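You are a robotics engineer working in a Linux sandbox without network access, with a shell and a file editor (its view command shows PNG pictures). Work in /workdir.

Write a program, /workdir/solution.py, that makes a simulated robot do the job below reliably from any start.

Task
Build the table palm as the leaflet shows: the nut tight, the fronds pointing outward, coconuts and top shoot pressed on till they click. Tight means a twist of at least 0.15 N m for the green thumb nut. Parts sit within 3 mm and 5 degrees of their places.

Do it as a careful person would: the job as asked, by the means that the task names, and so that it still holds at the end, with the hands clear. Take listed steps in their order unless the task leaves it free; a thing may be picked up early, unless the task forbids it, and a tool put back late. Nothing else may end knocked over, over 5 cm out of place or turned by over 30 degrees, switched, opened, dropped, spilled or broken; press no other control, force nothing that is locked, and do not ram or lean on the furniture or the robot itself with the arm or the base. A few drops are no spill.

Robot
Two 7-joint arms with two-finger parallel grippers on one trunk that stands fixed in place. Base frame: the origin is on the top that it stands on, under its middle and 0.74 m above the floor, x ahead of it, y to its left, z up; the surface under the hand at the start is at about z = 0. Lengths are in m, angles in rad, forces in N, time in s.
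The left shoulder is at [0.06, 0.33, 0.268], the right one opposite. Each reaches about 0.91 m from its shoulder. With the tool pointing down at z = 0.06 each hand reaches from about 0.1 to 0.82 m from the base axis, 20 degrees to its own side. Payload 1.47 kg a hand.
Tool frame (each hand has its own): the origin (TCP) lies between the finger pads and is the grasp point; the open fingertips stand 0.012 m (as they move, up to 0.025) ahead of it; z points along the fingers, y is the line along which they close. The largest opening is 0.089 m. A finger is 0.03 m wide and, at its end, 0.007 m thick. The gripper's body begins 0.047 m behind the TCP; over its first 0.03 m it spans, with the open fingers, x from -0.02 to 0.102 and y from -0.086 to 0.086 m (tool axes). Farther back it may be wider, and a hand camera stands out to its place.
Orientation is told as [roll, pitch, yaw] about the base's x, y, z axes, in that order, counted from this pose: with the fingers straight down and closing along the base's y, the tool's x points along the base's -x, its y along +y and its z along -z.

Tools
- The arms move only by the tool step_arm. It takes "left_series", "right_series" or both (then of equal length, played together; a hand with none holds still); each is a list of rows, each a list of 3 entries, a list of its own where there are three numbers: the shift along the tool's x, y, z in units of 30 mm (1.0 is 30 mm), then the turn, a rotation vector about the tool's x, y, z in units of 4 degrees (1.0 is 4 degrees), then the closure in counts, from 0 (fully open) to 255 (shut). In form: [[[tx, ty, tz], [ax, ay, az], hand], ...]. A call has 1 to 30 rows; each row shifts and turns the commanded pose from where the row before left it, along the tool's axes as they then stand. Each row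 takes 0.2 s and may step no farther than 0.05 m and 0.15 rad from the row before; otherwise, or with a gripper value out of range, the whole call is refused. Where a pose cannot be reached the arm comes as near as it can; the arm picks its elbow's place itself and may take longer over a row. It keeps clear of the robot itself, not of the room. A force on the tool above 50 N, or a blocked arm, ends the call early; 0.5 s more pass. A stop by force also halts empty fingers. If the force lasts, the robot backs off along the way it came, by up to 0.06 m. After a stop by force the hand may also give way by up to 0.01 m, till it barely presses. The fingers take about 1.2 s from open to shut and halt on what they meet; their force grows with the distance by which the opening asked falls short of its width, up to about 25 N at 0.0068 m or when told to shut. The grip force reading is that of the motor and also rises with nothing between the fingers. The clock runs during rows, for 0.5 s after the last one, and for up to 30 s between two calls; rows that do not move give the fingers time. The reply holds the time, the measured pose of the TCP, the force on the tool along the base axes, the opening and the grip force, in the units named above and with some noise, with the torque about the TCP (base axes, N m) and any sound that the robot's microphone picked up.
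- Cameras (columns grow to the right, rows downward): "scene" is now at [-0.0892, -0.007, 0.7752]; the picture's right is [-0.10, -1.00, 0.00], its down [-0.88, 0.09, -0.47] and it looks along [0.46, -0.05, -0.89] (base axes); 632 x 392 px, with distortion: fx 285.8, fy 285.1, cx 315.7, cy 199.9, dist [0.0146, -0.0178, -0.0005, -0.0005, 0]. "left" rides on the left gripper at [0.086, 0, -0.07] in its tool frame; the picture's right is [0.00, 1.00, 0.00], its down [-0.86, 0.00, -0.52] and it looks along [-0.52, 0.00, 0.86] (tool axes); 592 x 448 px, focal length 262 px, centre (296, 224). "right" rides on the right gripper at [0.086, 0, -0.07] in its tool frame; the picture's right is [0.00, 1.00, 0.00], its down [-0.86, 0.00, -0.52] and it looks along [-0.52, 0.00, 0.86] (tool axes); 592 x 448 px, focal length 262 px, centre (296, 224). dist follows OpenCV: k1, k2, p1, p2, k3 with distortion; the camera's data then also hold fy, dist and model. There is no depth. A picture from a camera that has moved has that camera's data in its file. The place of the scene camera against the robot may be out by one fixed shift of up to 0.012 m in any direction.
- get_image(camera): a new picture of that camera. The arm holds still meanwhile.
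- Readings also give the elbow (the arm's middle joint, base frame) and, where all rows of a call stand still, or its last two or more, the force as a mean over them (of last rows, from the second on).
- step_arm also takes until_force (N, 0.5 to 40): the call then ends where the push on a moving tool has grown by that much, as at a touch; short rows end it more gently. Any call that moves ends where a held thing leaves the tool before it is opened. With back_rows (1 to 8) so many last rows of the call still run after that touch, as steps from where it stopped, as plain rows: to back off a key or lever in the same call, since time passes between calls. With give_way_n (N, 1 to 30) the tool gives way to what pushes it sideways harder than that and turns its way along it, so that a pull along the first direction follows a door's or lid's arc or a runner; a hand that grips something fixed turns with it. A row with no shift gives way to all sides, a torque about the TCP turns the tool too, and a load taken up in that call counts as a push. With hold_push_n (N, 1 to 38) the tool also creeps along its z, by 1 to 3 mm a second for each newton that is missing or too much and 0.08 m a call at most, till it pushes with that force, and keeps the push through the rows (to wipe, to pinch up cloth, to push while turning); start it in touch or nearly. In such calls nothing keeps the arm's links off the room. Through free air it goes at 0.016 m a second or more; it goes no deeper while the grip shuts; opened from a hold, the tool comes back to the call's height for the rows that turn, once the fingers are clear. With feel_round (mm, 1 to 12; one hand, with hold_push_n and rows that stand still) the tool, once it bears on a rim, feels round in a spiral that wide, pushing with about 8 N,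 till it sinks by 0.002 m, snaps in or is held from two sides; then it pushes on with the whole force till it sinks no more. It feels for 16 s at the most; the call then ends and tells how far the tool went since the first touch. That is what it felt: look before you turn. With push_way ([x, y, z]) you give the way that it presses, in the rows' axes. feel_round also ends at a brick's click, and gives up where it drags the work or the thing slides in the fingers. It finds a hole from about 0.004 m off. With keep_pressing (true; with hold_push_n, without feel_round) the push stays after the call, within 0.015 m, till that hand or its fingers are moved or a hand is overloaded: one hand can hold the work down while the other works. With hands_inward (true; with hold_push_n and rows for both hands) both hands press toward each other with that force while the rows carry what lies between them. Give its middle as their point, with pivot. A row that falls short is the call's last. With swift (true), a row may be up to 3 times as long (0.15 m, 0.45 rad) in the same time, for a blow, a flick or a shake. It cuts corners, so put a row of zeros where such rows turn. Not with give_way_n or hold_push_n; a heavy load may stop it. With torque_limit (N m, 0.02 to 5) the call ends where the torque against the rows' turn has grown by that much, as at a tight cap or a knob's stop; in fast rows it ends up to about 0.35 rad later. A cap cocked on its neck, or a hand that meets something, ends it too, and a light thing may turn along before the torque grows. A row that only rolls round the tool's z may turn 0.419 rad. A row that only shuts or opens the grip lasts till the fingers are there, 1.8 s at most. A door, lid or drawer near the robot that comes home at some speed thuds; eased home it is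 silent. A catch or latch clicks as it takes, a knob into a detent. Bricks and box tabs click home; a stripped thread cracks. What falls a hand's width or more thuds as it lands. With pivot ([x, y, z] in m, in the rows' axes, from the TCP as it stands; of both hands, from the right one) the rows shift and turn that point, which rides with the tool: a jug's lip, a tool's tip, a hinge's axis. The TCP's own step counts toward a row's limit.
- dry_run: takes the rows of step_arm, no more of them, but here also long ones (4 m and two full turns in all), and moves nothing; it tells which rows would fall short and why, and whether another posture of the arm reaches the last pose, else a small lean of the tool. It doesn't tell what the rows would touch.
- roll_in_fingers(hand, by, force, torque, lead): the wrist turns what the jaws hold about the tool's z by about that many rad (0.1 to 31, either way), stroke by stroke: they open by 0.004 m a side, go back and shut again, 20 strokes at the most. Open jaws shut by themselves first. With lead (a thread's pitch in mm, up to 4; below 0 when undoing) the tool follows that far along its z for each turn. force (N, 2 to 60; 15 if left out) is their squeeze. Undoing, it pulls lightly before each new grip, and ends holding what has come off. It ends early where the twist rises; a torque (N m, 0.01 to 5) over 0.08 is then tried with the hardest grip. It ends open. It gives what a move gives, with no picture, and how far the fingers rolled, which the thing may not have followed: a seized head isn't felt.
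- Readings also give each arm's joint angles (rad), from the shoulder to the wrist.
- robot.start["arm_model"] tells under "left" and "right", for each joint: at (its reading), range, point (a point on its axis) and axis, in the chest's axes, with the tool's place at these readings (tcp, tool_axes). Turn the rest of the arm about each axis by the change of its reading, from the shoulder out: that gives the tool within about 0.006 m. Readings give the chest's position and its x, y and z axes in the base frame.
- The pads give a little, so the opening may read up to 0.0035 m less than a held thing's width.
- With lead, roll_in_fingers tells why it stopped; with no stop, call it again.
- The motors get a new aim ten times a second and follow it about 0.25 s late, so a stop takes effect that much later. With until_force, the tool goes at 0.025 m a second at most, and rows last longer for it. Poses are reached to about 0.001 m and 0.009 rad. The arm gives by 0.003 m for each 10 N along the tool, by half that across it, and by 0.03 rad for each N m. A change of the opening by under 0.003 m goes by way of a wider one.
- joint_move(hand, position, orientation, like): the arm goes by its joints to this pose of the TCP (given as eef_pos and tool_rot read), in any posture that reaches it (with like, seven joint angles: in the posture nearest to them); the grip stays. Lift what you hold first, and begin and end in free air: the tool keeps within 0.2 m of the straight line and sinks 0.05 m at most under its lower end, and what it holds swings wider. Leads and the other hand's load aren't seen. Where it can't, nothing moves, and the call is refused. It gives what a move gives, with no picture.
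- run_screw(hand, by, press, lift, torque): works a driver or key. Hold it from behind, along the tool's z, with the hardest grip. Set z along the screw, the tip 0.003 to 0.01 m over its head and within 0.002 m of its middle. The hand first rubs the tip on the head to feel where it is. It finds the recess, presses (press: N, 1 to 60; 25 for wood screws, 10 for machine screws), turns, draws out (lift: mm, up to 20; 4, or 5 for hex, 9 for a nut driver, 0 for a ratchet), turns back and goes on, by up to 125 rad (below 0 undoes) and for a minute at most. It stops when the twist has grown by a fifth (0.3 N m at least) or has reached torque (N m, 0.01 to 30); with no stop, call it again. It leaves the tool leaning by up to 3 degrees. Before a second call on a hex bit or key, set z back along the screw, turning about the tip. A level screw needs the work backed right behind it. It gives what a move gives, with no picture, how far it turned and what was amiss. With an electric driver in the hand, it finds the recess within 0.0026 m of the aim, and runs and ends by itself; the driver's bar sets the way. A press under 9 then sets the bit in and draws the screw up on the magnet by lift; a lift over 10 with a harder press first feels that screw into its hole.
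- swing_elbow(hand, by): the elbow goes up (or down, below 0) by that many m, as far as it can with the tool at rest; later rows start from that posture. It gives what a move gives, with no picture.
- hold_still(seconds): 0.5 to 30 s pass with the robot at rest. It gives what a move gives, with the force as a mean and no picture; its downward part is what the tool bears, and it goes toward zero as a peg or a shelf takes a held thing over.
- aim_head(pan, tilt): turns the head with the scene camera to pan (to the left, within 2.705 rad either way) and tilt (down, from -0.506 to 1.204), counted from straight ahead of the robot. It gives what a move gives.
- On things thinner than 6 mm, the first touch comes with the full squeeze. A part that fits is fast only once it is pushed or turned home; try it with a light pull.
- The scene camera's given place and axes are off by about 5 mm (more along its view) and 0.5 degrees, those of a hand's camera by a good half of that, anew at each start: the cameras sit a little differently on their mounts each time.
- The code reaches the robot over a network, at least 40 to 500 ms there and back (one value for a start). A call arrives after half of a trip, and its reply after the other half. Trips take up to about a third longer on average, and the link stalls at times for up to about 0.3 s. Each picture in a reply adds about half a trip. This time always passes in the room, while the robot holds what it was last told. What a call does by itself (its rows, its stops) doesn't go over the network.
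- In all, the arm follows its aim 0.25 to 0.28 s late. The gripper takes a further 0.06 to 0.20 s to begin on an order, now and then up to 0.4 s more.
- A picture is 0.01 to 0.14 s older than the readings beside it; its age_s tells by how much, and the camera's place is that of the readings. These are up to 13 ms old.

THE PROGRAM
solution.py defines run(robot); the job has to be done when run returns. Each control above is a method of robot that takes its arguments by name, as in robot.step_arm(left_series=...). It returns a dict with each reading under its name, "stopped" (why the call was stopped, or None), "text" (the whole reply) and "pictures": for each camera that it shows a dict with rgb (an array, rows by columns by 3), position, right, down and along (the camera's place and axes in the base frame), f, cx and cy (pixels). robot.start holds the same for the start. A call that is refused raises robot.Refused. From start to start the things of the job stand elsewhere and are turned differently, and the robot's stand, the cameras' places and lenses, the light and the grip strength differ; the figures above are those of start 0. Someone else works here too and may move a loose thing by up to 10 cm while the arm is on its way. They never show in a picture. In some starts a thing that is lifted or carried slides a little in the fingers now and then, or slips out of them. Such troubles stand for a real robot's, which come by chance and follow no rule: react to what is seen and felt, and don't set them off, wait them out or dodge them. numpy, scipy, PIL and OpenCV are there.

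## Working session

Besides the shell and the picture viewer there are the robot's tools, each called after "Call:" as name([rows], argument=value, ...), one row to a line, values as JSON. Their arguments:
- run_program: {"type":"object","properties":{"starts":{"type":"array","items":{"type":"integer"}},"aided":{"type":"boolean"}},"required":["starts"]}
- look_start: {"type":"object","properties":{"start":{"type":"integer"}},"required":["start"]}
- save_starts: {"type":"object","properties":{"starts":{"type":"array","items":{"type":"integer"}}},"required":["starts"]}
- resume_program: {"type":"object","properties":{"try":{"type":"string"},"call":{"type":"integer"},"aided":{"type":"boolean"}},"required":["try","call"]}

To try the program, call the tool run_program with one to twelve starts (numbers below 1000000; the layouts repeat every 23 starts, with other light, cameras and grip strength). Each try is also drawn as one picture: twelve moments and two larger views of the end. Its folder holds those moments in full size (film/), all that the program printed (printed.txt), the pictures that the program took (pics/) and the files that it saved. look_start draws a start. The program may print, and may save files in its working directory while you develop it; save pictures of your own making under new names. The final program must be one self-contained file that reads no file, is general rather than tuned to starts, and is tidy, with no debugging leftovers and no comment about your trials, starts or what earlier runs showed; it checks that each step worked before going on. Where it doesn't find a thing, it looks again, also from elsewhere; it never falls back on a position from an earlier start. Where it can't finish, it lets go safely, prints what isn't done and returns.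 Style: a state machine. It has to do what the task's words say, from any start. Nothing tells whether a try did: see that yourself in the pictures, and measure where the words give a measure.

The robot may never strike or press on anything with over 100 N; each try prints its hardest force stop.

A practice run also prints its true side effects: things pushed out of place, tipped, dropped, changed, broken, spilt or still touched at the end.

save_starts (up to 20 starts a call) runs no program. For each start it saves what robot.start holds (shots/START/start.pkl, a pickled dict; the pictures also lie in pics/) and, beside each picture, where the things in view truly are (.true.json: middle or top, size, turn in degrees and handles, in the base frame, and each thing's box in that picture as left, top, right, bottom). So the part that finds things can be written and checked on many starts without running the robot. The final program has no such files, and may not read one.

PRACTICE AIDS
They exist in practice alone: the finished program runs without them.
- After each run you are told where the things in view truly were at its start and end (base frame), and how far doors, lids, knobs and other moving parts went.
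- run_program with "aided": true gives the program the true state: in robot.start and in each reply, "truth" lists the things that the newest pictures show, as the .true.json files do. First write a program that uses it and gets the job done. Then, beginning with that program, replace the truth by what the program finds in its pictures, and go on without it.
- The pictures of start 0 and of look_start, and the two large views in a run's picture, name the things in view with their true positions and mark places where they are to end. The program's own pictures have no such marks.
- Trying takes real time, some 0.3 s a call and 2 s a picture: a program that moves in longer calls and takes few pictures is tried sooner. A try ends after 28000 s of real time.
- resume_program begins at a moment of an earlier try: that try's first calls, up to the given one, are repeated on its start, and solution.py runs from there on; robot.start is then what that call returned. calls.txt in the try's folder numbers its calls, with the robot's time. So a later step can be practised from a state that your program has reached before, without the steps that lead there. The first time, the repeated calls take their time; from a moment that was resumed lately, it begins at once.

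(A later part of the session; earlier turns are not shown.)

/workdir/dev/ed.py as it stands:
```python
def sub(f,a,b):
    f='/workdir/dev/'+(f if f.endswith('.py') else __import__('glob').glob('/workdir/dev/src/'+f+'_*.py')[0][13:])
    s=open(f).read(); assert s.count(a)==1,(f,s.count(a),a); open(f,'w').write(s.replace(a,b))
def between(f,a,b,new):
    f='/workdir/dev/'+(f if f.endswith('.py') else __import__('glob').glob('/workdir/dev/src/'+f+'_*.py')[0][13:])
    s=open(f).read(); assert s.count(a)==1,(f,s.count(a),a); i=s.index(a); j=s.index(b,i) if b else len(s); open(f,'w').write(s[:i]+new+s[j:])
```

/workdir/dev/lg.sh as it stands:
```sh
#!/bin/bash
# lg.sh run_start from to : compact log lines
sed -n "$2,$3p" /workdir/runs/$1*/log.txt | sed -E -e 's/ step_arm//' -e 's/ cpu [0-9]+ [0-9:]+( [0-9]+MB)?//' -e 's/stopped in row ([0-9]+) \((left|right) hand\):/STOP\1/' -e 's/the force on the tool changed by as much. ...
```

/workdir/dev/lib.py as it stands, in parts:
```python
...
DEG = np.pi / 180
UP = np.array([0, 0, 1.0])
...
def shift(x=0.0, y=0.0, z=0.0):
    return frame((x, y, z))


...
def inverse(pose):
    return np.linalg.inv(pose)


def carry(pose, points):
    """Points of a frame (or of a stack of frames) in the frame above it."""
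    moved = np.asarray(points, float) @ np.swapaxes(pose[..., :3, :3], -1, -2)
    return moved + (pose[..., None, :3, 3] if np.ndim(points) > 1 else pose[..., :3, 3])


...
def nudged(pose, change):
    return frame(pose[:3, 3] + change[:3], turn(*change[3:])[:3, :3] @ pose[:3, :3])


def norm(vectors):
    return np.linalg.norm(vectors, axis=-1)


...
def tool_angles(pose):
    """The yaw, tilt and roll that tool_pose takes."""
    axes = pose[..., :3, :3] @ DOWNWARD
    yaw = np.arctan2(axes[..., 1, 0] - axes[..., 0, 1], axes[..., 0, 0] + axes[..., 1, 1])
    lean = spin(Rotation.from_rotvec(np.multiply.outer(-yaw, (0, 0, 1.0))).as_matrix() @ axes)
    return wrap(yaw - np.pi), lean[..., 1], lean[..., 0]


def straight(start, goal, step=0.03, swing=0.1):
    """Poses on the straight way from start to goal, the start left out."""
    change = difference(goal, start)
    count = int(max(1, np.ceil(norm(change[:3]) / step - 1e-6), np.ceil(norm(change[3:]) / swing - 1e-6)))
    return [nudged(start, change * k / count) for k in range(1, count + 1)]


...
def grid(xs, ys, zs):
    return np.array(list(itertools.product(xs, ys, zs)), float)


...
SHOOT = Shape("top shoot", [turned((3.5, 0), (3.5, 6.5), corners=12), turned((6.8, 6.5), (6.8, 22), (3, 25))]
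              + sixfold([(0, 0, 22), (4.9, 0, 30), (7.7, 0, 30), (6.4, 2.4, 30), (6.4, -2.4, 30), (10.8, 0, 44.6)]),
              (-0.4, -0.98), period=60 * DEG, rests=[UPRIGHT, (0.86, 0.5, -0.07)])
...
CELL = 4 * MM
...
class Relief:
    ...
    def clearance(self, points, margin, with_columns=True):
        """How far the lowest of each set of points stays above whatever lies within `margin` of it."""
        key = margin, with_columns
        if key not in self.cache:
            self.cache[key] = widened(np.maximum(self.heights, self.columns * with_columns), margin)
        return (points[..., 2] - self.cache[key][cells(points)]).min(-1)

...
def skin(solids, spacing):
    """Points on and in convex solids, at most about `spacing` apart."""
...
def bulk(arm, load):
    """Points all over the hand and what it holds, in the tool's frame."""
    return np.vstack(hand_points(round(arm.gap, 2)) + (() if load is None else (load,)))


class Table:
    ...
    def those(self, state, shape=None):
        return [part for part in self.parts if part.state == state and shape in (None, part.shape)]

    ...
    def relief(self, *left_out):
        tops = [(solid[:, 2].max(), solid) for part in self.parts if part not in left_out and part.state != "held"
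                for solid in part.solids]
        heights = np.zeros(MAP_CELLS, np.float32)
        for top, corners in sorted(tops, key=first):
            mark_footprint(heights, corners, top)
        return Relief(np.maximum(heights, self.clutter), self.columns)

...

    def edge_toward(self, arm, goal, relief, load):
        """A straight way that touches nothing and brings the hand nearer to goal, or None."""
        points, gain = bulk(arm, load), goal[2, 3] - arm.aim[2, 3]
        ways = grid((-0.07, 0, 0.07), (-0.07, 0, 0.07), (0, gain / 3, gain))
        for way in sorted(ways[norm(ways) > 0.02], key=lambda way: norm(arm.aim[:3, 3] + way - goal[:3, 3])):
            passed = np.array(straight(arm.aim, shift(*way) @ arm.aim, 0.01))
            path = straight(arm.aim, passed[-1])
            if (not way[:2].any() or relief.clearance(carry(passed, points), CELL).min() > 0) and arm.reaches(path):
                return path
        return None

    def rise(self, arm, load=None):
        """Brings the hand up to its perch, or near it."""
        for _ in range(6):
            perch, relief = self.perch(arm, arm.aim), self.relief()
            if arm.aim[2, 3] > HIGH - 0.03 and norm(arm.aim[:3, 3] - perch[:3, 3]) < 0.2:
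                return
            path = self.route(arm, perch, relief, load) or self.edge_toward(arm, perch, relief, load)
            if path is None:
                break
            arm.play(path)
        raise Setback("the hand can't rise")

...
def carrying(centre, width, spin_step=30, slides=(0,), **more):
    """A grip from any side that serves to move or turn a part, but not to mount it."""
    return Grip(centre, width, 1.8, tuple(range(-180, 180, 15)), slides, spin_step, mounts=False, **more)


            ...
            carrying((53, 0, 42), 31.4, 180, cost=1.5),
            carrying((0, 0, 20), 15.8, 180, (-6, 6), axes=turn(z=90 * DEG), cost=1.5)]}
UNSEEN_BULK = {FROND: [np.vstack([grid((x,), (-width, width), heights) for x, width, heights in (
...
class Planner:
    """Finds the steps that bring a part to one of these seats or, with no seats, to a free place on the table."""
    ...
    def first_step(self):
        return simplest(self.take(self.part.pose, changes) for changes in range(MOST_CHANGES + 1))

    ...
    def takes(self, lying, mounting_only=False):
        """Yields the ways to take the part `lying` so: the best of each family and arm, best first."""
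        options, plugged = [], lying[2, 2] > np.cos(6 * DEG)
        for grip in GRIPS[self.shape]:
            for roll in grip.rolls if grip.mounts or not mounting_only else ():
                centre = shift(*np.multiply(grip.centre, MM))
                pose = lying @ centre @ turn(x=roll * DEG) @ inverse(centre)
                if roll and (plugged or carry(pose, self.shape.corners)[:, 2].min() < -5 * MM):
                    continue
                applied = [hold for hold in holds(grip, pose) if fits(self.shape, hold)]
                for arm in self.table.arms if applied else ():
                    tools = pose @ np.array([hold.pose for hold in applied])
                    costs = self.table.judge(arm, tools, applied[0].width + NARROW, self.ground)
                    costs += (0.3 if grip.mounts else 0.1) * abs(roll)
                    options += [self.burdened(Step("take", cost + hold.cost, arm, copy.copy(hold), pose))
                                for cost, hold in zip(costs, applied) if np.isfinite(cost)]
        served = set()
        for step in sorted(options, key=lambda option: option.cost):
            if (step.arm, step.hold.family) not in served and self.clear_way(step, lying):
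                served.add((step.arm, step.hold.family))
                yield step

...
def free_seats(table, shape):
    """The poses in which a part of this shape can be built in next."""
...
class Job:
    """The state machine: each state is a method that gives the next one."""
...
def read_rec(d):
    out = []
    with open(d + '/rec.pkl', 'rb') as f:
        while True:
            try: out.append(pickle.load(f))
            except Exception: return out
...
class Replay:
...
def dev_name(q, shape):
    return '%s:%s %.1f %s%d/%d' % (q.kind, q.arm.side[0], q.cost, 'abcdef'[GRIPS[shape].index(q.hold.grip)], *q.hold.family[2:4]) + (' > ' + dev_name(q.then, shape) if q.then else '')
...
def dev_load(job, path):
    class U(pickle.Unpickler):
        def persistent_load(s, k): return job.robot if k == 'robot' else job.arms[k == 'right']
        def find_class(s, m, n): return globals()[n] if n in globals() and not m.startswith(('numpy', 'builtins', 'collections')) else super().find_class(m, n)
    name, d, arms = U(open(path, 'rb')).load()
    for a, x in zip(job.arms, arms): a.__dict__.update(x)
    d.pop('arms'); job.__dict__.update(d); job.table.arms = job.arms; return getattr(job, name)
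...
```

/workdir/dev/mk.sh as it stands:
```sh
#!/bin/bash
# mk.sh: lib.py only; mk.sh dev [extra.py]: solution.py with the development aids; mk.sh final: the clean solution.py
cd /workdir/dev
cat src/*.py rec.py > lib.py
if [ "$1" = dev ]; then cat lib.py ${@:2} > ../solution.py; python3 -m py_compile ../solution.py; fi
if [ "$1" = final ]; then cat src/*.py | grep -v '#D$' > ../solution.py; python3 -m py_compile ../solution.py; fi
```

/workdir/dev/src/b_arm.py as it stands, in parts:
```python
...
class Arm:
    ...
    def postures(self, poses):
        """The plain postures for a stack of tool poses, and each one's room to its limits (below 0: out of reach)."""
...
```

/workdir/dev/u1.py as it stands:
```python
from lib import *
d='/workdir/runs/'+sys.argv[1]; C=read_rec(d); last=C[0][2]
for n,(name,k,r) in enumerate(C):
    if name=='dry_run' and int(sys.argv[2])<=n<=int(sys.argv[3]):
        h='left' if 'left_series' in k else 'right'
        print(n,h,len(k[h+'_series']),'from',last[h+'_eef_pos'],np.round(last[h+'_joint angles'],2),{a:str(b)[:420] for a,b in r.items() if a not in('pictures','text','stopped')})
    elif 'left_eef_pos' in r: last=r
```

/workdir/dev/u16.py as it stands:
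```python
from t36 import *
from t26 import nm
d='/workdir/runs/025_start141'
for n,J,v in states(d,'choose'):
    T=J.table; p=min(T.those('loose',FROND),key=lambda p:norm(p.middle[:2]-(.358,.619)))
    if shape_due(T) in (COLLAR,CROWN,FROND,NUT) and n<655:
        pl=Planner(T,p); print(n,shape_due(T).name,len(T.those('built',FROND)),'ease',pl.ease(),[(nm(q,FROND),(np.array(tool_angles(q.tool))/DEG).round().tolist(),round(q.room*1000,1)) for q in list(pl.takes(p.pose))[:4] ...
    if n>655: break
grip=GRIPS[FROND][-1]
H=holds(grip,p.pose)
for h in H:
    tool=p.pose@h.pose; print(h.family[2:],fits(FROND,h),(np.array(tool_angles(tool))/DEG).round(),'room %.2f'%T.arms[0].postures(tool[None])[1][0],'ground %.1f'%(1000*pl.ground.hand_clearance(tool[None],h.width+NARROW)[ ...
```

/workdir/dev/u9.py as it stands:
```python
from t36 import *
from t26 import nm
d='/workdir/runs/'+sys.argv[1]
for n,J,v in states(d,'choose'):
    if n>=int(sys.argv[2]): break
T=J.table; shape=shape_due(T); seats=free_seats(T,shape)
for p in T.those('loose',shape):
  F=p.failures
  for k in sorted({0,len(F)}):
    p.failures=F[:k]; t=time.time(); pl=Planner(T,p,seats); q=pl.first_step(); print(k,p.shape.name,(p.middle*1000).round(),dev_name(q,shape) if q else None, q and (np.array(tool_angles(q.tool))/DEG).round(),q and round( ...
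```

```bash
cd /workdir/dev; export OMP_NUM_THREADS=1 OPENBLAS_NUM_THREADS=1; python3 - <<'E'
from ed import *
sub('j','carrying((0, 0, 20), 15.8, 180, (-6, 6), axes','carrying((0, 0, 18), 15.8, 180, (-9, -5, 5, 9), axes')
E
./mk.sh; timeout 300 python3 u16.py | grep -v False | cut -c1-260; timeout 300 python3 u9.py 025_start141 653
```

```text
243 collar 0 ease 2 [('t:l3.2 f75/5', [100.0, 7.0, 3.0], 8.0), ('t:l3.3 f-75/-5', [-80.0, -7.0, -3.0], 8.0)]
365 crown 0 ease 2 [('t:l3.2 f75/5', [100.0, 7.0, 3.0], 8.0), ('t:l3.3 f-75/-5', [-80.0, -7.0, -3.0], 8.0)]
393 nut 0 ease 2 [('t:l3.2 f75/5', [100.0, 7.0, 3.0], 8.0), ('t:l3.3 f-75/-5', [-80.0, -7.0, -3.0], 8.0)]
399 nut 0 ease 2 [('t:l3.2 f75/5', [100.0, 7.0, 3.0], 8.0), ('t:l3.3 f-75/-5', [-80.0, -7.0, -3.0], 8.0)]
408 nut 0 ease 2 [('t:l3.2 f75/5', [100.0, 7.0, 3.0], 8.0), ('t:l3.3 f-75/-5', [-80.0, -7.0, -3.0], 8.0)]
494 frond 0 ease 2 [('t:l3.2 f75/5', [100.0, 7.0, 3.0], 8.0), ('t:l3.3 f-75/-5', [-80.0, -7.0, -3.0], 8.0)]
503 frond 0 ease 2 [('t:l3.2 f75/5', [100.0, 7.0, 3.0], 8.0), ('t:l3.3 f-75/-5', [-80.0, -7.0, -3.0], 8.0)]
533 frond 1 ease 2 [('t:l3.2 f75/5', [100.0, 7.0, 3.0], 8.0), ('t:l3.3 f-75/-5', [-80.0, -7.0, -3.0], 8.0), ('t:l3.4 f75/9', [100.0, 7.0, 3.0], 8.0), ('t:l3.5 f-75/-9', [-80.0, -7.0, -3.0], 8.0)]
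563 frond 2 ease 2 [('t:l3.2 f75/5', [100.0, 7.0, 3.0], 8.0), ('t:l3.3 f-75/-5', [-80.0, -7.0, -3.0], 8.0), ('t:l3.4 f75/9', [100.0, 7.0, 3.0], 8.0), ('t:l3.5 f-75/-9', [-80.0, -7.0, -3.0], 8.0)]
590 frond 3 ease 2 [('t:l3.2 f75/5', [100.0, 7.0, 3.0], 8.0), ('t:l3.3 f-75/-5', [-80.0, -7.0, -3.0], 8.0), ('t:l3.4 f75/9', [100.0, 7.0, 3.0], 8.0), ('t:l3.5 f-75/-9', [-80.0, -7.0, -3.0], 8.0)]
617 frond 4 ease 2 [('t:l3.2 f75/5', [100.0, 7.0, 3.0], 8.0), ('t:l3.3 f-75/-5', [-80.0, -7.0, -3.0], 8.0), ('t:l3.4 f75/9', [100.0, 7.0, 3.0], 8.0), ('t:l3.5 f-75/-9', [-80.0, -7.0, -3.0], 8.0)]
647 frond 5 ease 2 [('t:l3.2 f75/5', [100.0, 7.0, 3.0], 8.0), ('t:l3.3 f-75/-5', [-80.0, -7.0, -3.0], 8.0), ('t:l3.4 f75/9', [100.0, 7.0, 3.0], 8.0), ('t:l3.5 f-75/-9', [-80.0, -7.0, -3.0], 8.0)]
653 frond 5 ease 2 [('t:l3.4 f75/5', [100.0, 9.0, 3.0], 8.0), ('t:l3.4 f-75/-5', [-80.0, -9.0, -3.0], 8.0), ('t:l3.6 f75/9', [100.0, 9.0, 3.0], 8.0), ('t:l3.7 f-75/-9', [-80.0, -9.0, -3.0], 8.0)]
(-120, 9, np.int64(0)) True [-78. -53.  -3.] room 0.77 ground -17.4 own 1.5 near -32.4
(-75, -9, np.int64(0)) True [-79.  -8.  -2.] room 0.27 ground 2.2 own 3.5 near 20.0
(-75, -5, np.int64(0)) True [-79.  -8.  -2.] room 0.27 ground 2.2 own 1.7 near 20.0
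(75, 5, np.int64(180)) True [101.   8.   2.] room 0.27 ground 2.2 own 1.7 near 20.0
(75, 9, np.int64(180)) True [101.   8.   2.] room 0.27 ground 2.2 own 3.5 near 20.0
(120, -9, np.int64(180)) True [102.  53.   3.] room 0.23 ground 2.1 own 1.5 near -32.4
0 frond [357. 618.   9.] take:l 11.3 f-75/-5 > put down:l 7.9 f-75/-5 > take:r 6.8 d0/0 > hand over:l 5.1 a-32/10 > mount:l 2.7 a-32/10 [-80.  -9.  -3.] 8.0 6.0s
```

```bash
cd /workdir/dev; export OMP_NUM_THREADS=1 OPENBLAS_NUM_THREADS=1; cat > mkck.py <<'E'
# mkck.py run from_ck state : replays from a checkpoint till that state and saves a checkpoint in /workdir/dev/ck/
from lib import *
import lib
lib.log=lambda *a:None; lib.dev_show=lambda *a:None
d='/workdir/runs/'+sys.argv[1]; rb=Replay(d); J=Job(rb); n=int(sys.argv[2]); st=dev_load(J,d+'/ck%d.pkl'%n); rb.n=n
last=[c[2] for c in rb._c[:n+1] if 'left_eef_pos' in c[2]][-1]
for a in J.arms: a.readings=last
while st.__name__!=sys.argv[3]:
    st=st(); print(st.__name__,rb.n)
class P(pickle.Pickler):
    def persistent_id(s,o):
        if isinstance(o,Replay): return 'robot'
        if isinstance(o,Arm): return o.side
os.makedirs('ck',exist_ok=True); f='/workdir/dev/ck/ck%d.pkl'%rb.n
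P(open(f,'wb')).dump((st.__name__,{**J.__dict__,'views':[]},[{k:v for k,v in a.__dict__.items() if k!='readings'} for a in J.arms]))
open('resume.txt','w').write(f); print(f,dev_name(J.step,J.part.shape) if J.step else None)
E
timeout 300 python3 mkck.py 025_start150 635 lift; grep -nE '^(648|649|650|651)\b' /workdir/runs/025_start150/calls.txt | cut -c1-120; sed -n 648,653p /workdir/runs/025_start150/calls.txt | cut -c1-120; ./mk.sh dev; pkill -f 'free -m'
```

```text
locate 635
plan 641
take 641
lift 650
/workdir/dev/ck/ck650.pkl take:l 4.2 a-32/10 > mount:l 3.1 a-32/10
648:648 1170.4 s step_arm
649:649 1171.3 s step_arm
650:650 1171.5 s get_image
651:651 1173.4 s step_arm
648 1170.4 s step_arm
649 1171.3 s step_arm
650 1171.5 s get_image
651 1173.4 s step_arm
652 1173.7 s dry_run
653 1177.8 s step_arm
```

Call:
resume_program(try="025_start150", call=649)

```text
start 150: the program ran to its end; ended at 1554 s after 774 calls; force stops 0; side effects: none; picture: runs/026_start150/film.png
truly, at the start (base frame, m): large trunk ring middle [0.263, 0.118, 0.008], turned 104.0 degrees; large trunk ring middle [0.319, -0.417, 0.008], turned 80.0 degrees; medium trunk ring middle [0.209, 0.039, 0.008], turned -116.0 degrees; medium trunk ring middle [0.175, -0.082, 0.008], turned -175.0 degrees; small trunk ring middle [0.104, -0.081, 0.008], turned 151.0 degrees; small trunk ring middle [0.138, -0.156, 0.008], turned 73.0 degrees; coconut collar middle [0.578, -0.37, 0.015], turned -87.0 degrees; palm crown middle [0.172, -0.415, 0.013], turned 68.0 degrees; palm frond middle [0.209, 0.251, 0.029], turned 88.0 degrees; palm frond middle [0.259, 0.249, 0.029], turned 88.0 degrees; palm frond middle [0.083, 0.126, 0.016], turned 119.0 degrees; palm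 frond middle [0.367, 0.28, 0.016], turned -19.0 degrees; palm frond middle [0.416, 0.098, 0.016], turned -29.0 degrees; palm frond middle [0.459, 0.242, 0.029], turned 88.0 degrees; small coconut middle [0.267, -0.331, 0.014], turned -53.0 degrees; small coconut middle [0.195, -0.272, 0.014], turned 153.0 degrees
truly, at the end (base frame, m): large trunk ring middle [0.319, -0.03, 0.032], turned 105.0 degrees; large trunk ring middle [0.32, -0.03, 0.048], turned 166.0 degrees; medium trunk ring middle [0.319, -0.03, 0.064], turned -119.0 degrees; medium trunk ring middle [0.319, -0.031, 0.08], turned 89.0 degrees; coconut collar middle [0.32, -0.03, 0.135], turned -30.0 degrees; palm crown middle [0.32, -0.03, 0.163], turned 149.0 degrees; palm frond middle [0.322, 0.049, 0.173], turned 89.0 degrees; palm frond middle [0.39, 0.008, 0.173], turned 29.0 degrees; palm frond middle [0.387, -0.072, 0.173], turned -32.0 degrees; palm frond middle [0.318, -0.109, 0.173], turned -91.0 degrees; palm frond middle [0.25, -0.069, 0.173], turned -151.0 degrees; palm frond middle [0.252, 0.011, 0.173], turned 149.0 degrees; green thumb nut middle [0.319, -0.03, 0.186], turned -120.0 degrees; top shoot middle [0.382, -0.166, 0.022], turned 95.0 degrees; coconut holder middle [0.46, -0.245, 0.007], turned -90.0 degrees; palm foot middle [0.319, -0.03, 0.094], turned -90.0 degrees
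Not done: 1 top shoot not built in. Troubles: ["put_down: the hand can't rise", "finish: the hand can't rise", "finish: the hand can't rise"]
```

```bash
cd /workdir/dev; wc -l /workdir/runs/026_start150/log.txt; ./lg.sh 026_start150 1 150 150 | grep -vE '== (recover|plan)|refit' | cut -c1-140 | head -130
```

```text
322 /workdir/runs/026_start150/log.txt
== lift frond call 650
 #651 1173.2 l n6 [0.2055 0.2025 0.0998] F[0.5 0.4 0.4] M[0.0 0.03 -0.03] g0.0059/28 
 #652 1177.0 l n15 [0.2054 0.2026 0.0996] F[0.7 -0.4 -0.7] M[0.0 -0.03 0.0] g0.0059/27 
load [0.06 0.1 -0.16]
== proceed frond call 652
step mount:l 1.7 a-32/10 open 20 at [321. 0. 152.] tool [-91. -32. 0.] out None
== bring frond call 652
 #654 1181.7 l n17 [0.3209 -0.0013 0.2476] F[1.1 0.0 0.1] M[0.0 0.0 0.04] g0.0059/27 
in hand 0.71/0.64/0.47 [-1.1 -0.1 0. 0.2 2. -0. ]
target 0.47/0.44 [ 0.3 0.1 0. -0. -0. 0.1]
 #656 1184.4 {uf: 5} l n7 [0.3209 -0.0018 0.2252] F[-0.1 -0.3 -0.7] M[0.01 0.06 0.03] g0.0059/27 
 #657 1185.8 {uf: 5} l n3 [0.3213 -0.0031 0.2218] F[0.5 0.7 -0.1] M[0.01 0.0 0.03] g0.0059/27 
== enter frond call 657
over seat [ 0.8 -0.3 16.6 3.5 -0.1 4. ]
 #658 1188.9 {uf: 4} l n12 [0.3208 -0.0027 0.2058] F[0.9 0.5 1.6] M[0.02 -0.05 0.01] g0.0059/27 STOP12 the force on the tool changed by as m
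 sunk [ 0.3 0.5 0.6 10.5 -0.2 2. ]
entered at peck 0 [0. 0.]
== seat frond call 658
 #659 1190.3 {uf: 4} l n6 [0.3207 -0.0026 0.2058] F[-0.6 0.3 1.0] M[-0.04 0.01 -0.01] g0.0059/27 STOP3 force
 sunk [ 0.2 0.5 0.6 8.5 -0.2 4. ]
 #660 1191.4 l n1 [0.3207 -0.0026 0.2057] F[-0.2 0.1 0.0] M[0.0 0.0 0.03] g0.0127/0 
 #661 1192.8 l n3 [0.3204 -0.0035 0.2185] F[-0.5 -0.4 -0.3] M[0.0 0.01 0.0] g0.0127/0 
 #662 1194.5 l n5 [0.3203 -0.0029 0.2463] F[0.8 -0.4 -1.0] M[0.0 0.0 -0.03] g0.0127/0 
== check frond call 662
sighting frond 0.45 [ 0.2 -0.3 0. -0.3 -0.3 0.2]
== choose frond call 663
== locate frond call 663
 #665 1199.5 l n6 [0.3186 0.0002 0.3999] F[0.1 -0.1 -0.2] M[0.0 -0.02 -0.02] g0.0127/0 
 #666 1202.3 joint_move {'hand': 'left' 'position': [0.21694107038134525 0.7631391311029625 0.4000394830408446] 'orientation': [0.0 0.0 -1.9
 #667 1206.4 joint_move {'hand': 'right' 'position': [0.2701476899460353 0.03327932879638892 0.4013148667451629] 'orientation': [0.0 0.0 -1.
 #669 1210.2 r n14 [0.0878 0.0872 0.082] F[-0.7 -0.2 0.4] M[-0.02 0.0 -0.03] g0.0130/0 
 #672 1216.4 r n21 [0.0707 0.1306 0.0903] F[0.1 0.2 -0.2] M[0.01 0.0 0.0] g0.0130/0 
locate 0.52 survey 0.58
== take frond call 673
step take:r 5.7 b0/0 > mount:r 3.7 b0/0 open 23 at [107. 83. -1.] tool [119. -11. 0.] out [-0. -0. 0.04]
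 #674 1219.2 r n1 [0.0709 0.1304 0.0902] F[0.0 0.2 0.0] M[0.03 0.01 -0.02] g0.0228/0 
 #676 1225.0 r n24 [0.1022 0.0893 0.0796] F[-0.1 -0.2 -1.0] M[-0.07 0.04 0.0] g0.0228/0 
hover 0.55
 #678 1228.1 {uf: 5} r n10 [0.1021 0.0899 0.0437] F[0.0 0.0 0.4] M[0.02 -0.03 0.04] g0.0228/0 
 #679 1229.5 {uf: 5} r n3 [0.104 0.0888 0.0391] F[0.0 0.2 -0.3] M[-0.02 -0.03 0.03] g0.0228/0 
 #680 1231.0 r n1 [0.1039 0.0888 0.0391] F[-0.5 -0.4 -0.9] M[0.02 -0.01 -0.01] g0.0085/27 
 #681 1231.9 r n1 [0.1039 0.0888 0.0391] F[-0.6 -1.3 -0.1] M[-0.05 0.0 -0.01] g0.0085/28 
gap 8.5 of 9.2 [ 0.3 -0.5 -0.6 1.6 0.3 6.3]
in hand 0.37/0.36/0.00 [-0.7 -0.2 -0. 0.2 -1.1 0.4]
== lift frond call 682
 #683 1234.2 r n6 [0.1027 0.0894 0.0791] F[0.2 -0.7 -0.9] M[0.01 0.01 -0.02] g0.0085/28 
 #684 1238.0 r n15 [0.1028 0.0893 0.0789] F[-0.5 0.2 0.2] M[0.04 0.01 -0.02] g0.0085/28 
load [-0.16 -0.05 -0.21]
== proceed frond call 684
step mount:r 3.6 b0/0 open 23 at [346. -47. 152.] tool [-31. 0. 0.] out None
== bring frond call 684
 #686 1244.4 r n27 [0.3472 -0.0448 0.2352] F[-0.4 -0.7 -0.4] M[0.03 -0.01 -0.01] g0.0085/28 
in hand 0.30/0.33/0.37 [-0.1 0.1 0.1 0. 0. -0. ]
target 0.57/0.60 [ 0.8 0.4 -0. -0. -0. 0.3]
 #688 1247.1 {uf: 5} r n7 [0.3469 -0.0463 0.2126] F[0.2 -0.2 -1.1] M[-0.01 -0.03 0.01] g0.0085/28 
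 #689 1248.6 {uf: 5} r n4 [0.3467 -0.0475 0.2077] F[0.6 0.3 -0.9] M[0.01 0.01 0.02] g0.0085/28 
== enter frond call 689
over seat [ 0.1 -0.1 16.2 -0.5 -0.9 -3.2]
 #690 1251.7 {uf: 4} r n12 [0.3466 -0.0469 0.1919] F[0.3 3.1 1.2] M[0.09 -0.01 0.05] g0.0085/28 
 sunk [ 0.1 0.6 0.4 2. -2.4 -1.2]
entered at peck 0 [0. 0.]
== seat frond call 690
 #691 1253.6 {uf: 4} r n6 [0.3472 -0.0472 0.1903] F[-1.0 0.9 1.2] M[0.0 -0.02 0.01] g0.0085/28 STOP5 the force on the tool changed by as muc
 sunk [ 0.7 0.2 -1.2 -1. -1.7 -3.2]
 #692 1254.9 r n1 [0.3462 -0.047 0.1904] F[-0.2 0.1 0.2] M[-0.01 0.0 -0.05] g0.0169/0 
 #693 1256.2 r n3 [0.3462 -0.047 0.2033] F[0.2 0.0 -0.4] M[0.04 0.01 -0.01] g0.0169/0 
 #694 1258.0 r n5 [0.3461 -0.0475 0.2303] F[0.3 0.6 0.5] M[0.03 -0.04 -0.01] g0.0169/0 
== check frond call 694
sighting frond 0.47 [-0.5 -0.1 -1.2 0.7 -0.1 -0.6]
== choose frond call 695
== locate frond call 695
 #697 1263.9 r n18 [0.3289 0.2783 0.081] F[-0.1 -0.2 0.0] M[-0.01 0.0 -0.04] g0.0169/0 
 #700 1271.2 r n30 [0.2556 0.0428 0.2388] F[0.0 -0.1 0.6] M[0.0 0.06 0.02] g0.0169/0 
 #701 1274.7 r n14 [0.3792 0.2723 0.0926] F[2.1 -0.5 0.7] M[0.03 0.01 -0.01] g0.0169/0 
locate 0.65 survey 0.72
== take frond call 702
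step take:r 5.8 b0/0 > mount:r 3.6 b0/0 open 23 at [318. 296. -0.] tool [161. 11. -0.] out [0. 0.0001 0.04 ]
 #703 1277.4 r n1 [0.3784 0.2722 0.092] F[0.0 0.0 0.1] M[0.01 -0.01 0.02] g0.0237/0 
 #705 1280.4 r n10 [0.3264 0.2944 0.0808] F[0.4 0.3 1.2] M[-0.05 -0.02 -0.01] g0.0237/0 
hover 0.81
 #707 1283.5 {uf: 5} r n10 [0.3263 0.2937 0.0446] F[-0.7 -0.7 -0.1] M[-0.02 -0.01 -0.01] g0.0237/0 
 #708 1284.9 {uf: 5} r n3 [0.3264 0.2939 0.041] F[-0.4 -0.6 -1.1] M[0.01 -0.05 0.02] g0.0237/0 
 #709 1286.4 r n1 [0.3264 0.2938 0.0409] F[0.4 -0.1 -0.8] M[-0.01 -0.01 0.02] g0.0089/28 
 #710 1287.4 r n1 [0.3264 0.2938 0.0409] F[-0.1 0.1 0.0] M[0.01 -0.02 0.01] g0.0089/28 
gap 8.9 of 9.2 [-0.2 0. 0.5 -1.2 6.7 0.6]
in hand 0.72/0.68/0.00 [0.4 0.2 0.1 0. 0.1 0. ]
== lift frond call 711
 #712 1289.7 r n6 [0.3269 0.2945 0.0814] F[-0.2 0.1 0.2] M[0.04 0.0 0.0] g0.0089/28 
 #713 1293.4 r n15 [0.327 0.2945 0.0814] F[0.3 -1.0 0.0] M[-0.01 0.0 0.02] g0.0089/28 
load [0.18 0.08 -0.12]
== proceed frond call 713
step mount:r 3.8 b0/0 open 23 at [319. -62. 152.] tool [89. -0. -0.] out None
== bring frond call 713
 #715 1298.6 r n20 [0.3198 -0.0622 0.2342] F[0.4 -0.6 -1.0] M[0.0 0.0 0.01] g0.0089/28 
in hand 0.89/0.75/0.72 [-0. -0.1 -0.8 -0.2 -0.4 0.1]
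target 0.58/0.60 [-0.3 1.5 -0. 0. -0. 0.3]
 #717 1301.3 {uf: 5} r n7 [0.3199 -0.0622 0.2133] F[0.2 0.6 -0.5] M[0.0 -0.01 -0.02] g0.0089/28 
 #718 1302.6 {uf: 5} r n3 [0.319 -0.0622 0.2092] F[-0.3 0.1 -0.7] M[-0.04 -0.02 0.01] g0.0089/28 
== enter frond call 718
over seat [-0.6 -0.3 15.8 0. -0. 0.6]
 #719 1305.8 {uf: 4} r n12 [0.3182 -0.0619 0.1938] F[2.3 -1.1 -0.1] M[-0.02 -0.1 0.04] g0.0089/28 
 sunk [-1.2 -0.1 0.4 -0.1 -4. 0.6]
entered at peck 0 [0. 0.]
== seat frond call 719
 #720 1307.3 {uf: 4} r n6 [0.3185 -0.0616 0.1923] F[-0.1 0.5 1.2] M[0.03 0.0 -0.02] g0.0089/28 STOP4 the force on the tool changed by as muc
 sunk [-1.1 0.3 -1.1 0. -0. 0.6]
 #721 1308.6 r n1 [0.3185 -0.0616 0.1922] F[-0.3 -0.5 0.3] M[0.02 0.02 0.02] g0.0160/0 
 #722 1310.0 r n3 [0.3186 -0.0615 0.2045] F[0.1 -0.1 -0.3] M[-0.02 -0.01 -0.02] g0.0160/0 
 #723 1311.7 r n5 [0.3185 -0.0624 0.233] F[-0.2 0.2 -0.9] M[0.0 -0.02 -0.01] g0.0160/0 
== check frond call 723
sighting frond 0.53 [-0.8 1.7 -0.9 -0.3 -0.5 -0. ]
== choose frond call 724
== inspect frond call 724
 #726 1314.7 r n8 [0.3185 0.0001 0.3248] F[0.8 -0.2 0.0] M[0.0 -0.01 -0.02] g0.0160/0 
 #729 1320.8 r n24 [0.329 -0.0591 0.3253] F[-0.4 -0.3 0.2] M[-0.01 -0.01 0.0] g0.0160/0 
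 #732 1324.5 r n12 [0.3504 -0.0294 0.3257] F[0.7 0.0 0.6] M[-0.01 0.02 -0.01] g0.0160/0 
sighting frond 0.63 [-0.6 0.3 -1.2 1.3 0. 0.2]
sighting frond 0.66 [-0.8 -0.2 -1.4 1.4 -1.3 0.3]
sighting frond 0.51 [ 0.1 -0.3 -1.1 0.9 0.2 -0.2]
sighting frond 0.61 [-1.2 0.9 -1.4 -0.7 -1.7 0. ]
sighting frond 0.62 [-0.2 1.3 -1.4 -1.4 0.1 0. ]
sighting frond 0.60 [ 0.2 1.2 -1.2 -0.3 1.9 -0.2]
== choose frond call 733
== locate top shoot call 733
 #735 1328.0 r n5 [0.3512 -0.0283 0.4015] F[-0.2 -0.2 0.4] M[0.03 -0.02 0.02] g0.0160/0 
 #736 1331.7 joint_move {'hand': 'right' 'position': [0.21752936151579338 -0.7626271100990517 0.40116616197084803] 'orientation': [0.0 0.0 1
 #737 1335.5 joint_move {'hand': 'left' 'position': [0.29484676328230564 -0.017062737281514542 0.4000394830408446] 'orientation': [0.0 0.0 1
 #739 1340.2 l n15 [0.3794 -0.1409 0.1106] F[-0.1 -0.2 -0.3] M[0.01 -0.02 0.01] g0.0127/0 
 #742 1347.5 l n30 [0.3584 -0.199 0.0856] F[-0.8 0.1 -0.6] M[0.01 -0.02 0.02] g0.0127/0 
 #743 1348.9 l n3 [0.3584 -0.2004 0.0516] F[-0.2 0.1 0.3] M[-0.03 -0.01 -0.02] g0.0127/0 
```

```bash
cd /workdir/dev; export OMP_NUM_THREADS=1 OPENBLAS_NUM_THREADS=1; ./lg.sh 026_start150 150 200 170 | grep -vE '== (recover|plan)|refit' | cut -c1-160; ls /workdir/runs/026_start150/ck*
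```

```text
== lift top shoot call 754
 #755 1369.9 l n7 [0.3822 -0.173 0.0857] F[-0.4 -0.8 0.4] M[0.01 -0.01 -0.01] g0.0182/29 
 #756 1373.6 l n15 [0.3822 -0.173 0.0858] F[0.1 0.3 -0.6] M[-0.01 -0.01 -0.03] g0.0182/28 
load [-0.05 -0.01 0.0]
== proceed top shoot call 756
step mount:l 0.2 a-30/0 open 33 at [320. -30. 189.] tool [-60. -30. -0.] out None
== bring top shoot call 756
!! TROUBLE Setback("the hand can't rise")
 #780 1380.0 l n2 [0.3823 -0.173 0.0858] F[-0.1 -0.4 -0.3] M[0.0 0.02 0.02] g0.0182/28 
== proceed top shoot call 780
step mount:l 1.9 a-30/0 open 33 at [320. -30. 189.] tool [-30. -30. -0.] out None
== bring top shoot call 780
!! TROUBLE Setback("the hand can't rise")
 #804 1386.5 l n2 [0.3823 -0.173 0.0858] F[0.5 0.3 0.2] M[-0.02 -0.01 0.01] g0.0182/28 
== proceed top shoot call 804
step put down:l 1.1 a-30/0 open 33 at [ 342. -308. 0.] tool [ 40. -30. -0.] out None
== put_down top shoot call 804
!! TROUBLE Setback("the hand can't rise")
 #828 1392.8 l n2 [0.3823 -0.173 0.0858] F[0.4 -0.3 0.1] M[0.0 -0.03 0.01] g0.0182/28 
== proceed top shoot call 828
step put down:l 4.2 a-30/0 open 33 at [ 342. -308. 0.] tool [ 40. -30. -0.] out None
== put_down top shoot call 828
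!! TROUBLE Setback("the hand can't rise")
 #852 1399.0 l n2 [0.3823 -0.173 0.0858] F[0.1 -0.2 -0.4] M[0.01 0.02 -0.01] g0.0182/28 
== proceed top shoot call 852
step put down:l 47.3 a-30/0 open 33 at [ 342. -308. 0.] tool [ 40. -30. -0.] out None
== put_down top shoot call 852
!! TROUBLE Setback("the hand can't rise")
 #876 1405.5 l n2 [0.3823 -0.173 0.0858] F[0.1 0.1 0.4] M[0.01 -0.01 0.0] g0.0182/28 
== proceed top shoot call 876
step put down:l 50.4 a-30/0 open 33 at [ 342. -308. 0.] tool [ 40. -30. -0.] out None
== put_down top shoot call 876
!! TROUBLE Setback("the hand can't rise")
 #900 1411.8 l n2 [0.3823 -0.173 0.0858] F[0.9 -0.4 -0.2] M[-0.02 0.03 0.0] g0.0182/28 
== proceed top shoot call 900
step put down:l 93.5 a-30/0 open 33 at [ 342. -308. 0.] tool [ 40. -30. -0.] out None
== put_down top shoot call 900
!! TROUBLE Setback("the hand can't rise")
 #924 1418.1 l n2 [0.3823 -0.173 0.0858] F[0.4 -0.3 0.9] M[0.0 -0.05 0.01] g0.0182/28 
== proceed top shoot call 924
step put down:l 96.6 a-30/0 open 33 at [ 342. -308. 0.] tool [ 40. -30. -0.] out None
== put_down top shoot call 924
!! TROUBLE Setback("the hand can't rise")
/workdir/runs/026_start150/ck1020.pkl
/workdir/runs/026_start150/ck1044.pkl
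/workdir/runs/026_start150/ck1068.pkl
/workdir/runs/026_start150/ck1092.pkl
/workdir/runs/026_start150/ck1116.pkl
/workdir/runs/026_start150/ck1140.pkl
/workdir/runs/026_start150/ck1164.pkl
/workdir/runs/026_start150/ck1188.pkl
/workdir/runs/026_start150/ck1212.pkl
/workdir/runs/026_start150/ck1236.pkl
/workdir/runs/026_start150/ck1260.pkl
/workdir/runs/026_start150/ck1284.pkl
/workdir/runs/026_start150/ck1308.pkl
/workdir/runs/026_start150/ck1332.pkl
/workdir/runs/026_start150/ck1356.pkl
/workdir/runs/026_start150/ck1380.pkl
/workdir/runs/026_start150/ck1384.pkl
/workdir/runs/026_start150/ck1404.pkl
/workdir/runs/026_start150/ck650.pkl
/workdir/runs/026_start150/ck652.pkl
/workdir/runs/026_start150/ck657.pkl
/workdir/runs/026_start150/ck663.pkl
/workdir/runs/026_start150/ck682.pkl
/workdir/runs/026_start150/ck684.pkl
/workdir/runs/026_start150/ck689.pkl
/workdir/runs/026_start150/ck695.pkl
/workdir/runs/026_start150/ck711.pkl
/workdir/runs/026_start150/ck713.pkl
/workdir/runs/026_start150/ck718.pkl
/workdir/runs/026_start150/ck724.pkl
/workdir/runs/026_start150/ck733.pkl
/workdir/runs/026_start150/ck754.pkl
/workdir/runs/026_start150/ck756.pkl
/workdir/runs/026_start150/ck780.pkl
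/workdir/runs/026_start150/ck804.pkl
/workdir/runs/026_start150/ck828.pkl
/workdir/runs/026_start150/ck852.pkl
/workdir/runs/026_start150/ck876.pkl
/workdir/runs/026_start150/ck900.pkl
/workdir/runs/026_start150/ck924.pkl
/workdir/runs/026_start150/ck948.pkl
/workdir/runs/026_start150/ck972.pkl
/workdir/runs/026_start150/ck996.pkl
```

```bash
cd /workdir/dev; export OMP_NUM_THREADS=1 OPENBLAS_NUM_THREADS=1; ./lg.sh 026_start150 132 150 200 | cut -c1-190; timeout 100 python3 u1.py 026_start150 90 140 2>&1 | head -3 | cut -c1-100; python3 - <<'E'
from lib import *
C=read_rec('/workdir/runs/026_start150'); print(len(C))
last=None
for n,(name,k,r) in enumerate(C):
    if 'left_eef_pos' in r: last=r
    if name=='dry_run' and 104<n<131:
        print(n+650,len(k.get('left_series',[])),r['text'][:210])
    if n==106: print(last['left_joint angles'],last['left_elbow'],last['right_eef_pos'],last['right_elbow'])
E
```

```text
 #739 1340.2 l n15 [0.3794 -0.1409 0.1106] F[-0.1 -0.2 -0.3] M[0.01 -0.02 0.01] g0.0127/0 
 #742 1347.5 l n30 [0.3584 -0.199 0.0856] F[-0.8 0.1 -0.6] M[0.01 -0.02 0.02] g0.0127/0 
 #743 1348.9 l n3 [0.3584 -0.2004 0.0516] F[-0.2 0.1 0.3] M[-0.03 -0.01 -0.02] g0.0127/0 
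locate 0.51 survey 0.32
== plan top shoot call 744
== take top shoot call 744
step take:l 0.9 a-30/0 > mount:l 0.2 a-30/0 open 33 at [ 379. -142. 0.] tool [-85. -30. -0.] out [ 0.002 -0.0249 0.0433]
 #745 1351.6 l n1 [0.3583 -0.2003 0.0515] F[-0.1 0.1 -0.4] M[-0.02 0.02 0.01] g0.0328/0 
 #747 1358.6 l n30 [0.3814 -0.1753 0.0853] F[0.7 0.4 -0.6] M[-0.03 0.01 0.02] g0.0328/0 
 #748 1360.0 l n3 [0.3814 -0.1749 0.0853] F[-0.1 1.5 -0.1] M[-0.02 0.01 -0.01] g0.0328/0 
hover 0.48
 refit [-0.1 0. 0. 0. -0. -0.1]
 #750 1363.5 {uf: 5} l n12 [0.3787 -0.1514 0.0456] F[-0.1 -0.2 -0.6] M[-0.01 0.01 -0.02] g0.0328/0 
 #751 1364.9 {uf: 5} l n3 [0.3794 -0.1477 0.0421] F[-0.5 0.1 -0.8] M[0.01 -0.04 0.03] g0.0328/0 
 #752 1366.4 l n1 [0.3795 -0.1478 0.0421] F[0.4 -0.7 -0.3] M[-0.02 -0.04 -0.01] g0.0182/28 
 #753 1367.3 l n1 [0.3795 -0.1478 0.0421] F[0.4 0.0 0.2] M[-0.01 0.0 0.01] g0.0182/28 
gap 18.2 of 19.0 [-0.4 0.7 -0.3 -5.2 -4.8 0.8]
in hand 0.46/0.42/0.00 [-1.5 0.1 -1.4 -0.1 4.7 -0.1]
== lift top shoot call 754
91 left 16 from [0.3794, -0.1409, 0.1106] [ 1.    0.85  0.04  1.1  -0.12  1.62 -0.21] {'every row is
96 left 16 from [0.3583, -0.2003, 0.0515] [ 1.36  0.92 -0.35  1.22  0.04  1.29  2.35] {'every row is
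107 left 13 from [0.3822, -0.173, 0.0858] [ 1.07  1.15  0.05  0.66 -0.25  1.81 -0.38] {'left hand wo
775
[1.07, 1.147, 0.054, 0.663, -0.246, 1.812, -0.384] [0.1954, 0.0764, 0.3401] [0.217, -0.7628, 0.4008] [0.0775, -0.3707, 0.5597]
757 13 left hand would fall short: row 3 (row 3: the arm is stretched; short by 0.026 m and 0.0 rad; another posture of the arm reaches the last pose)
758 22 left hand would fall short: row 2, 3, 4, 5 (row 2: the arm is stretched; short by 0.01 m and 0.0 rad; another posture of the arm reaches the last pose)
759 27 left hand would fall short: row 2, 3, 4, 5 (row 2: the arm is stretched; short by 0.01 m and 0.0 rad; another posture of the arm reaches the last pose)
760 21 left hand would fall short: row 2, 3 (row 2: the arm is stretched; short by 0.007 m and 0.0 rad; another posture of the arm reaches the last pose)
761 17 left hand would fall short: row 2, 3, 4, 5 (row 2: the arm is stretched; short by 0.01 m and 0.0 rad; another posture of the arm reaches the last pose)
762 17 left hand would fall short: row 1, 2, 3 (row 1: the arm is stretched; short by 0.011 m and 0.0 rad; another posture of the arm reaches the last pose)
763 11 left hand would fall short: row 7, 8, 9, 10, 11 (row 7: the arm is stretched; short by 0.03 m and 0.0 rad; no clear posture reaches the last pose from here; it does with the tool turned by [-0.349, -0.349, -0.1
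764 11 left hand would fall short: row 4, 5, 6, 7, 8, 9, 10, 11 (row 4: the arm is stretched; short by 0.03 m and 0.0 rad; no clear posture reaches the last pose from here)
765 11 left hand would fall short: row 2, 3, 4, 5, 6, 7, 8, 9, 10, 11 (row 2: the arm is stretched; short by 0.01 m and 0.0 rad; no clear posture reaches the last pose from here)
766 11 left hand would fall short: row 4, 6, 7, 8, 9, 10, 11 (row 4: the arm is stretched; short by 0.03 m and 0.0 rad; no clear posture reaches the last pose from here; it does with the tool turned by [-0.349, -0.349
767 11 left hand would fall short: row 2, 3, 4, 5, 6, 7, 8, 9, 10, 11 (row 2: the arm is stretched; short by 0.03 m and 0.0 rad; no clear posture reaches the last pose from here)
768 11 left hand would fall short: row 2, 3, 4, 5, 6, 7, 8, 9, 10, 11 (row 2: the arm is stretched; short by 0.028 m and 0.0 rad; no clear posture reaches the last pose from here)
769 11 left hand would fall short: row 1, 2, 3, 4, 5, 6, 7, 8, 9, 10, 11 (row 1: the arm is stretched; short by 0.009 m and 0.0 rad; no clear posture reaches the last pose from here)
770 4 left hand would fall short: row 3, 4 (row 3: the arm is stretched; short by 0.026 m and 0.0 rad; no clear posture reaches the last pose from here; it does with the tool turned by [-0.175, -0.175, -0.087] rad ab
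771 11 left hand would fall short: row 1, 2, 3, 4, 5, 6, 7, 8, 9, 10, 11 (row 1: the arm is stretched; short by 0.015 m and 0.0 rad; no clear posture reaches the last pose from here)
772 5 left hand would fall short: row 1, 2, 3, 4, 5 (row 1: the arm is stretched; short by 0.008 m and 0.0 rad; no clear posture reaches the last pose from here; it does with the tool turned by [-0.349, -0.349, -0.19
773 5 left hand would fall short: row 1, 2, 3, 4, 5 (row 1: the arm is stretched; short by 0.008 m and 0.0 rad; no clear posture reaches the last pose from here; it does with the tool turned by [-0.349, -0.349, -0.19
774 5 left hand would fall short: row 1, 2, 3, 4, 5 (row 1: the arm is stretched; short by 0.016 m and 0.0 rad; no clear posture reaches the last pose from here; it does with the tool turned by [-0.349, -0.349, -0.19
775 5 left hand would fall short: row 1, 2, 3, 4, 5 (row 1: the arm is stretched; short by 0.021 m and 0.0 rad; no clear posture reaches the last pose from here)
776 4 left hand would fall short: row 2, 3, 4 (row 2: the arm is stretched; short by 0.026 m and 0.0 rad; no clear posture reaches the last pose from here; it does with the tool turned by [-0.349, -0.349, -0.192] rad
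777 3 left hand would fall short: row 1, 2, 3 (row 1: the arm is stretched; short by 0.011 m and 0.0 rad; no clear posture reaches the last pose from here; it does with the tool turned by [-0.349, -0.349, -0.192] rad
778 3 left hand would fall short: row 1, 2, 3 (row 1: the arm is stretched; short by 0.018 m and 0.0 rad; no clear posture reaches the last pose from here; it does with the tool turned by [-0.349, -0.349, -0.192] rad
779 4 left hand would fall short: row 1, 2, 3, 4 (row 1: the arm is stretched; short by 0.02 m and 0.0 rad; no clear posture reaches the last pose from here)
```

```bash
cd /workdir/dev; export OMP_NUM_THREADS=1 OPENBLAS_NUM_THREADS=1; cat > e28.py <<'E'
from ed import *
between('h','    def edge_toward(','    def rise(','''    def edge_toward(self, arm, goal, relief, load):
        """A straight way that touches nothing and brings the hand nearer to goal or more upright, or None."""
        points, gain = bulk(arm, load), goal[2, 3] - arm.aim[2, 3]
        righting = np.cross(UP, arm.aim[:3, 2])
        changes = [np.r_[way, share * righting] for way in grid((-0.07, 0, 0.07), (-0.07, 0, 0.07), (0, gain / 3, gain))
                   for share in (0, 0.5, 1)[:1 + 2 * (norm(righting) > 0.1)] if share or norm(way) > 0.02]
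        for change in sorted(changes, key=lambda change: norm(arm.aim[:3, 3] + change[:3] - goal[:3, 3])):
            passed = np.array(straight(arm.aim, nudged(arm.aim, change), 0.01, 0.03))
            path, plumb = straight(arm.aim, passed[-1]), not np.delete(change, 2).any()
            if (plumb or relief.clearance(carry(passed, points), CELL).min() > 0) and arm.reaches(path):
                return path
        return None

''')
sub('j','''                    costs += (0.3 if grip.mounts else 0.1) * abs(roll)
''','''                    costs += (0.3 if grip.mounts else 0.1) * abs(roll) + 3 * (arm.postures(shift(z=0.2) @ tools)[1] < 0)
''')
E
python3 e28.py; ./mk.sh; cat > u17.py <<'E'
from t36 import *
d='/workdir/runs/026_start150'; rb=Replay('/workdir/runs/025_start150'); C=read_rec(d)
J=Job(rb); dev_load(J,d+'/ck756.pkl'); arm=J.arm; T=J.table
for a in J.arms: a.readings=C[106][2]
load=carry(inverse(J.hold.pose), skin(J.part.shape.solids, 0.01))
cnt=[0]
def reaches(path): cnt[0]+=1; return arm.postures(np.array(path))[1].min()>0.02
def play(path,**k): arm.aim=path[-1]; print('  to',arm.aim[:3,3].round(3),(np.array(tool_angles(arm.aim))/DEG).round(),len(path),cnt)
arm.reaches=reaches; arm.play=play
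T.rise(arm,load)
J=Job(rb); dev_load(J,d+'/ck733.pkl'); T=J.table
p=T.those('loose',SHOOT)[0]; pl=Planner(T,p,free_seats(T,SHOOT)); q=pl.first_step(); print(dev_name(q,SHOOT),q.room,(np.array(tool_angles(q.tool))/DEG).round())
E
timeout 200 python3 u17.py
```

```text
  to [ 0.382 -0.103  0.4  ] [-85.  -1.  -0.] 11 [6]
take:l 0.7 a-20/0 > mount:l 0.1 a-20/0 0.008 [-82. -20.  -0.]
```

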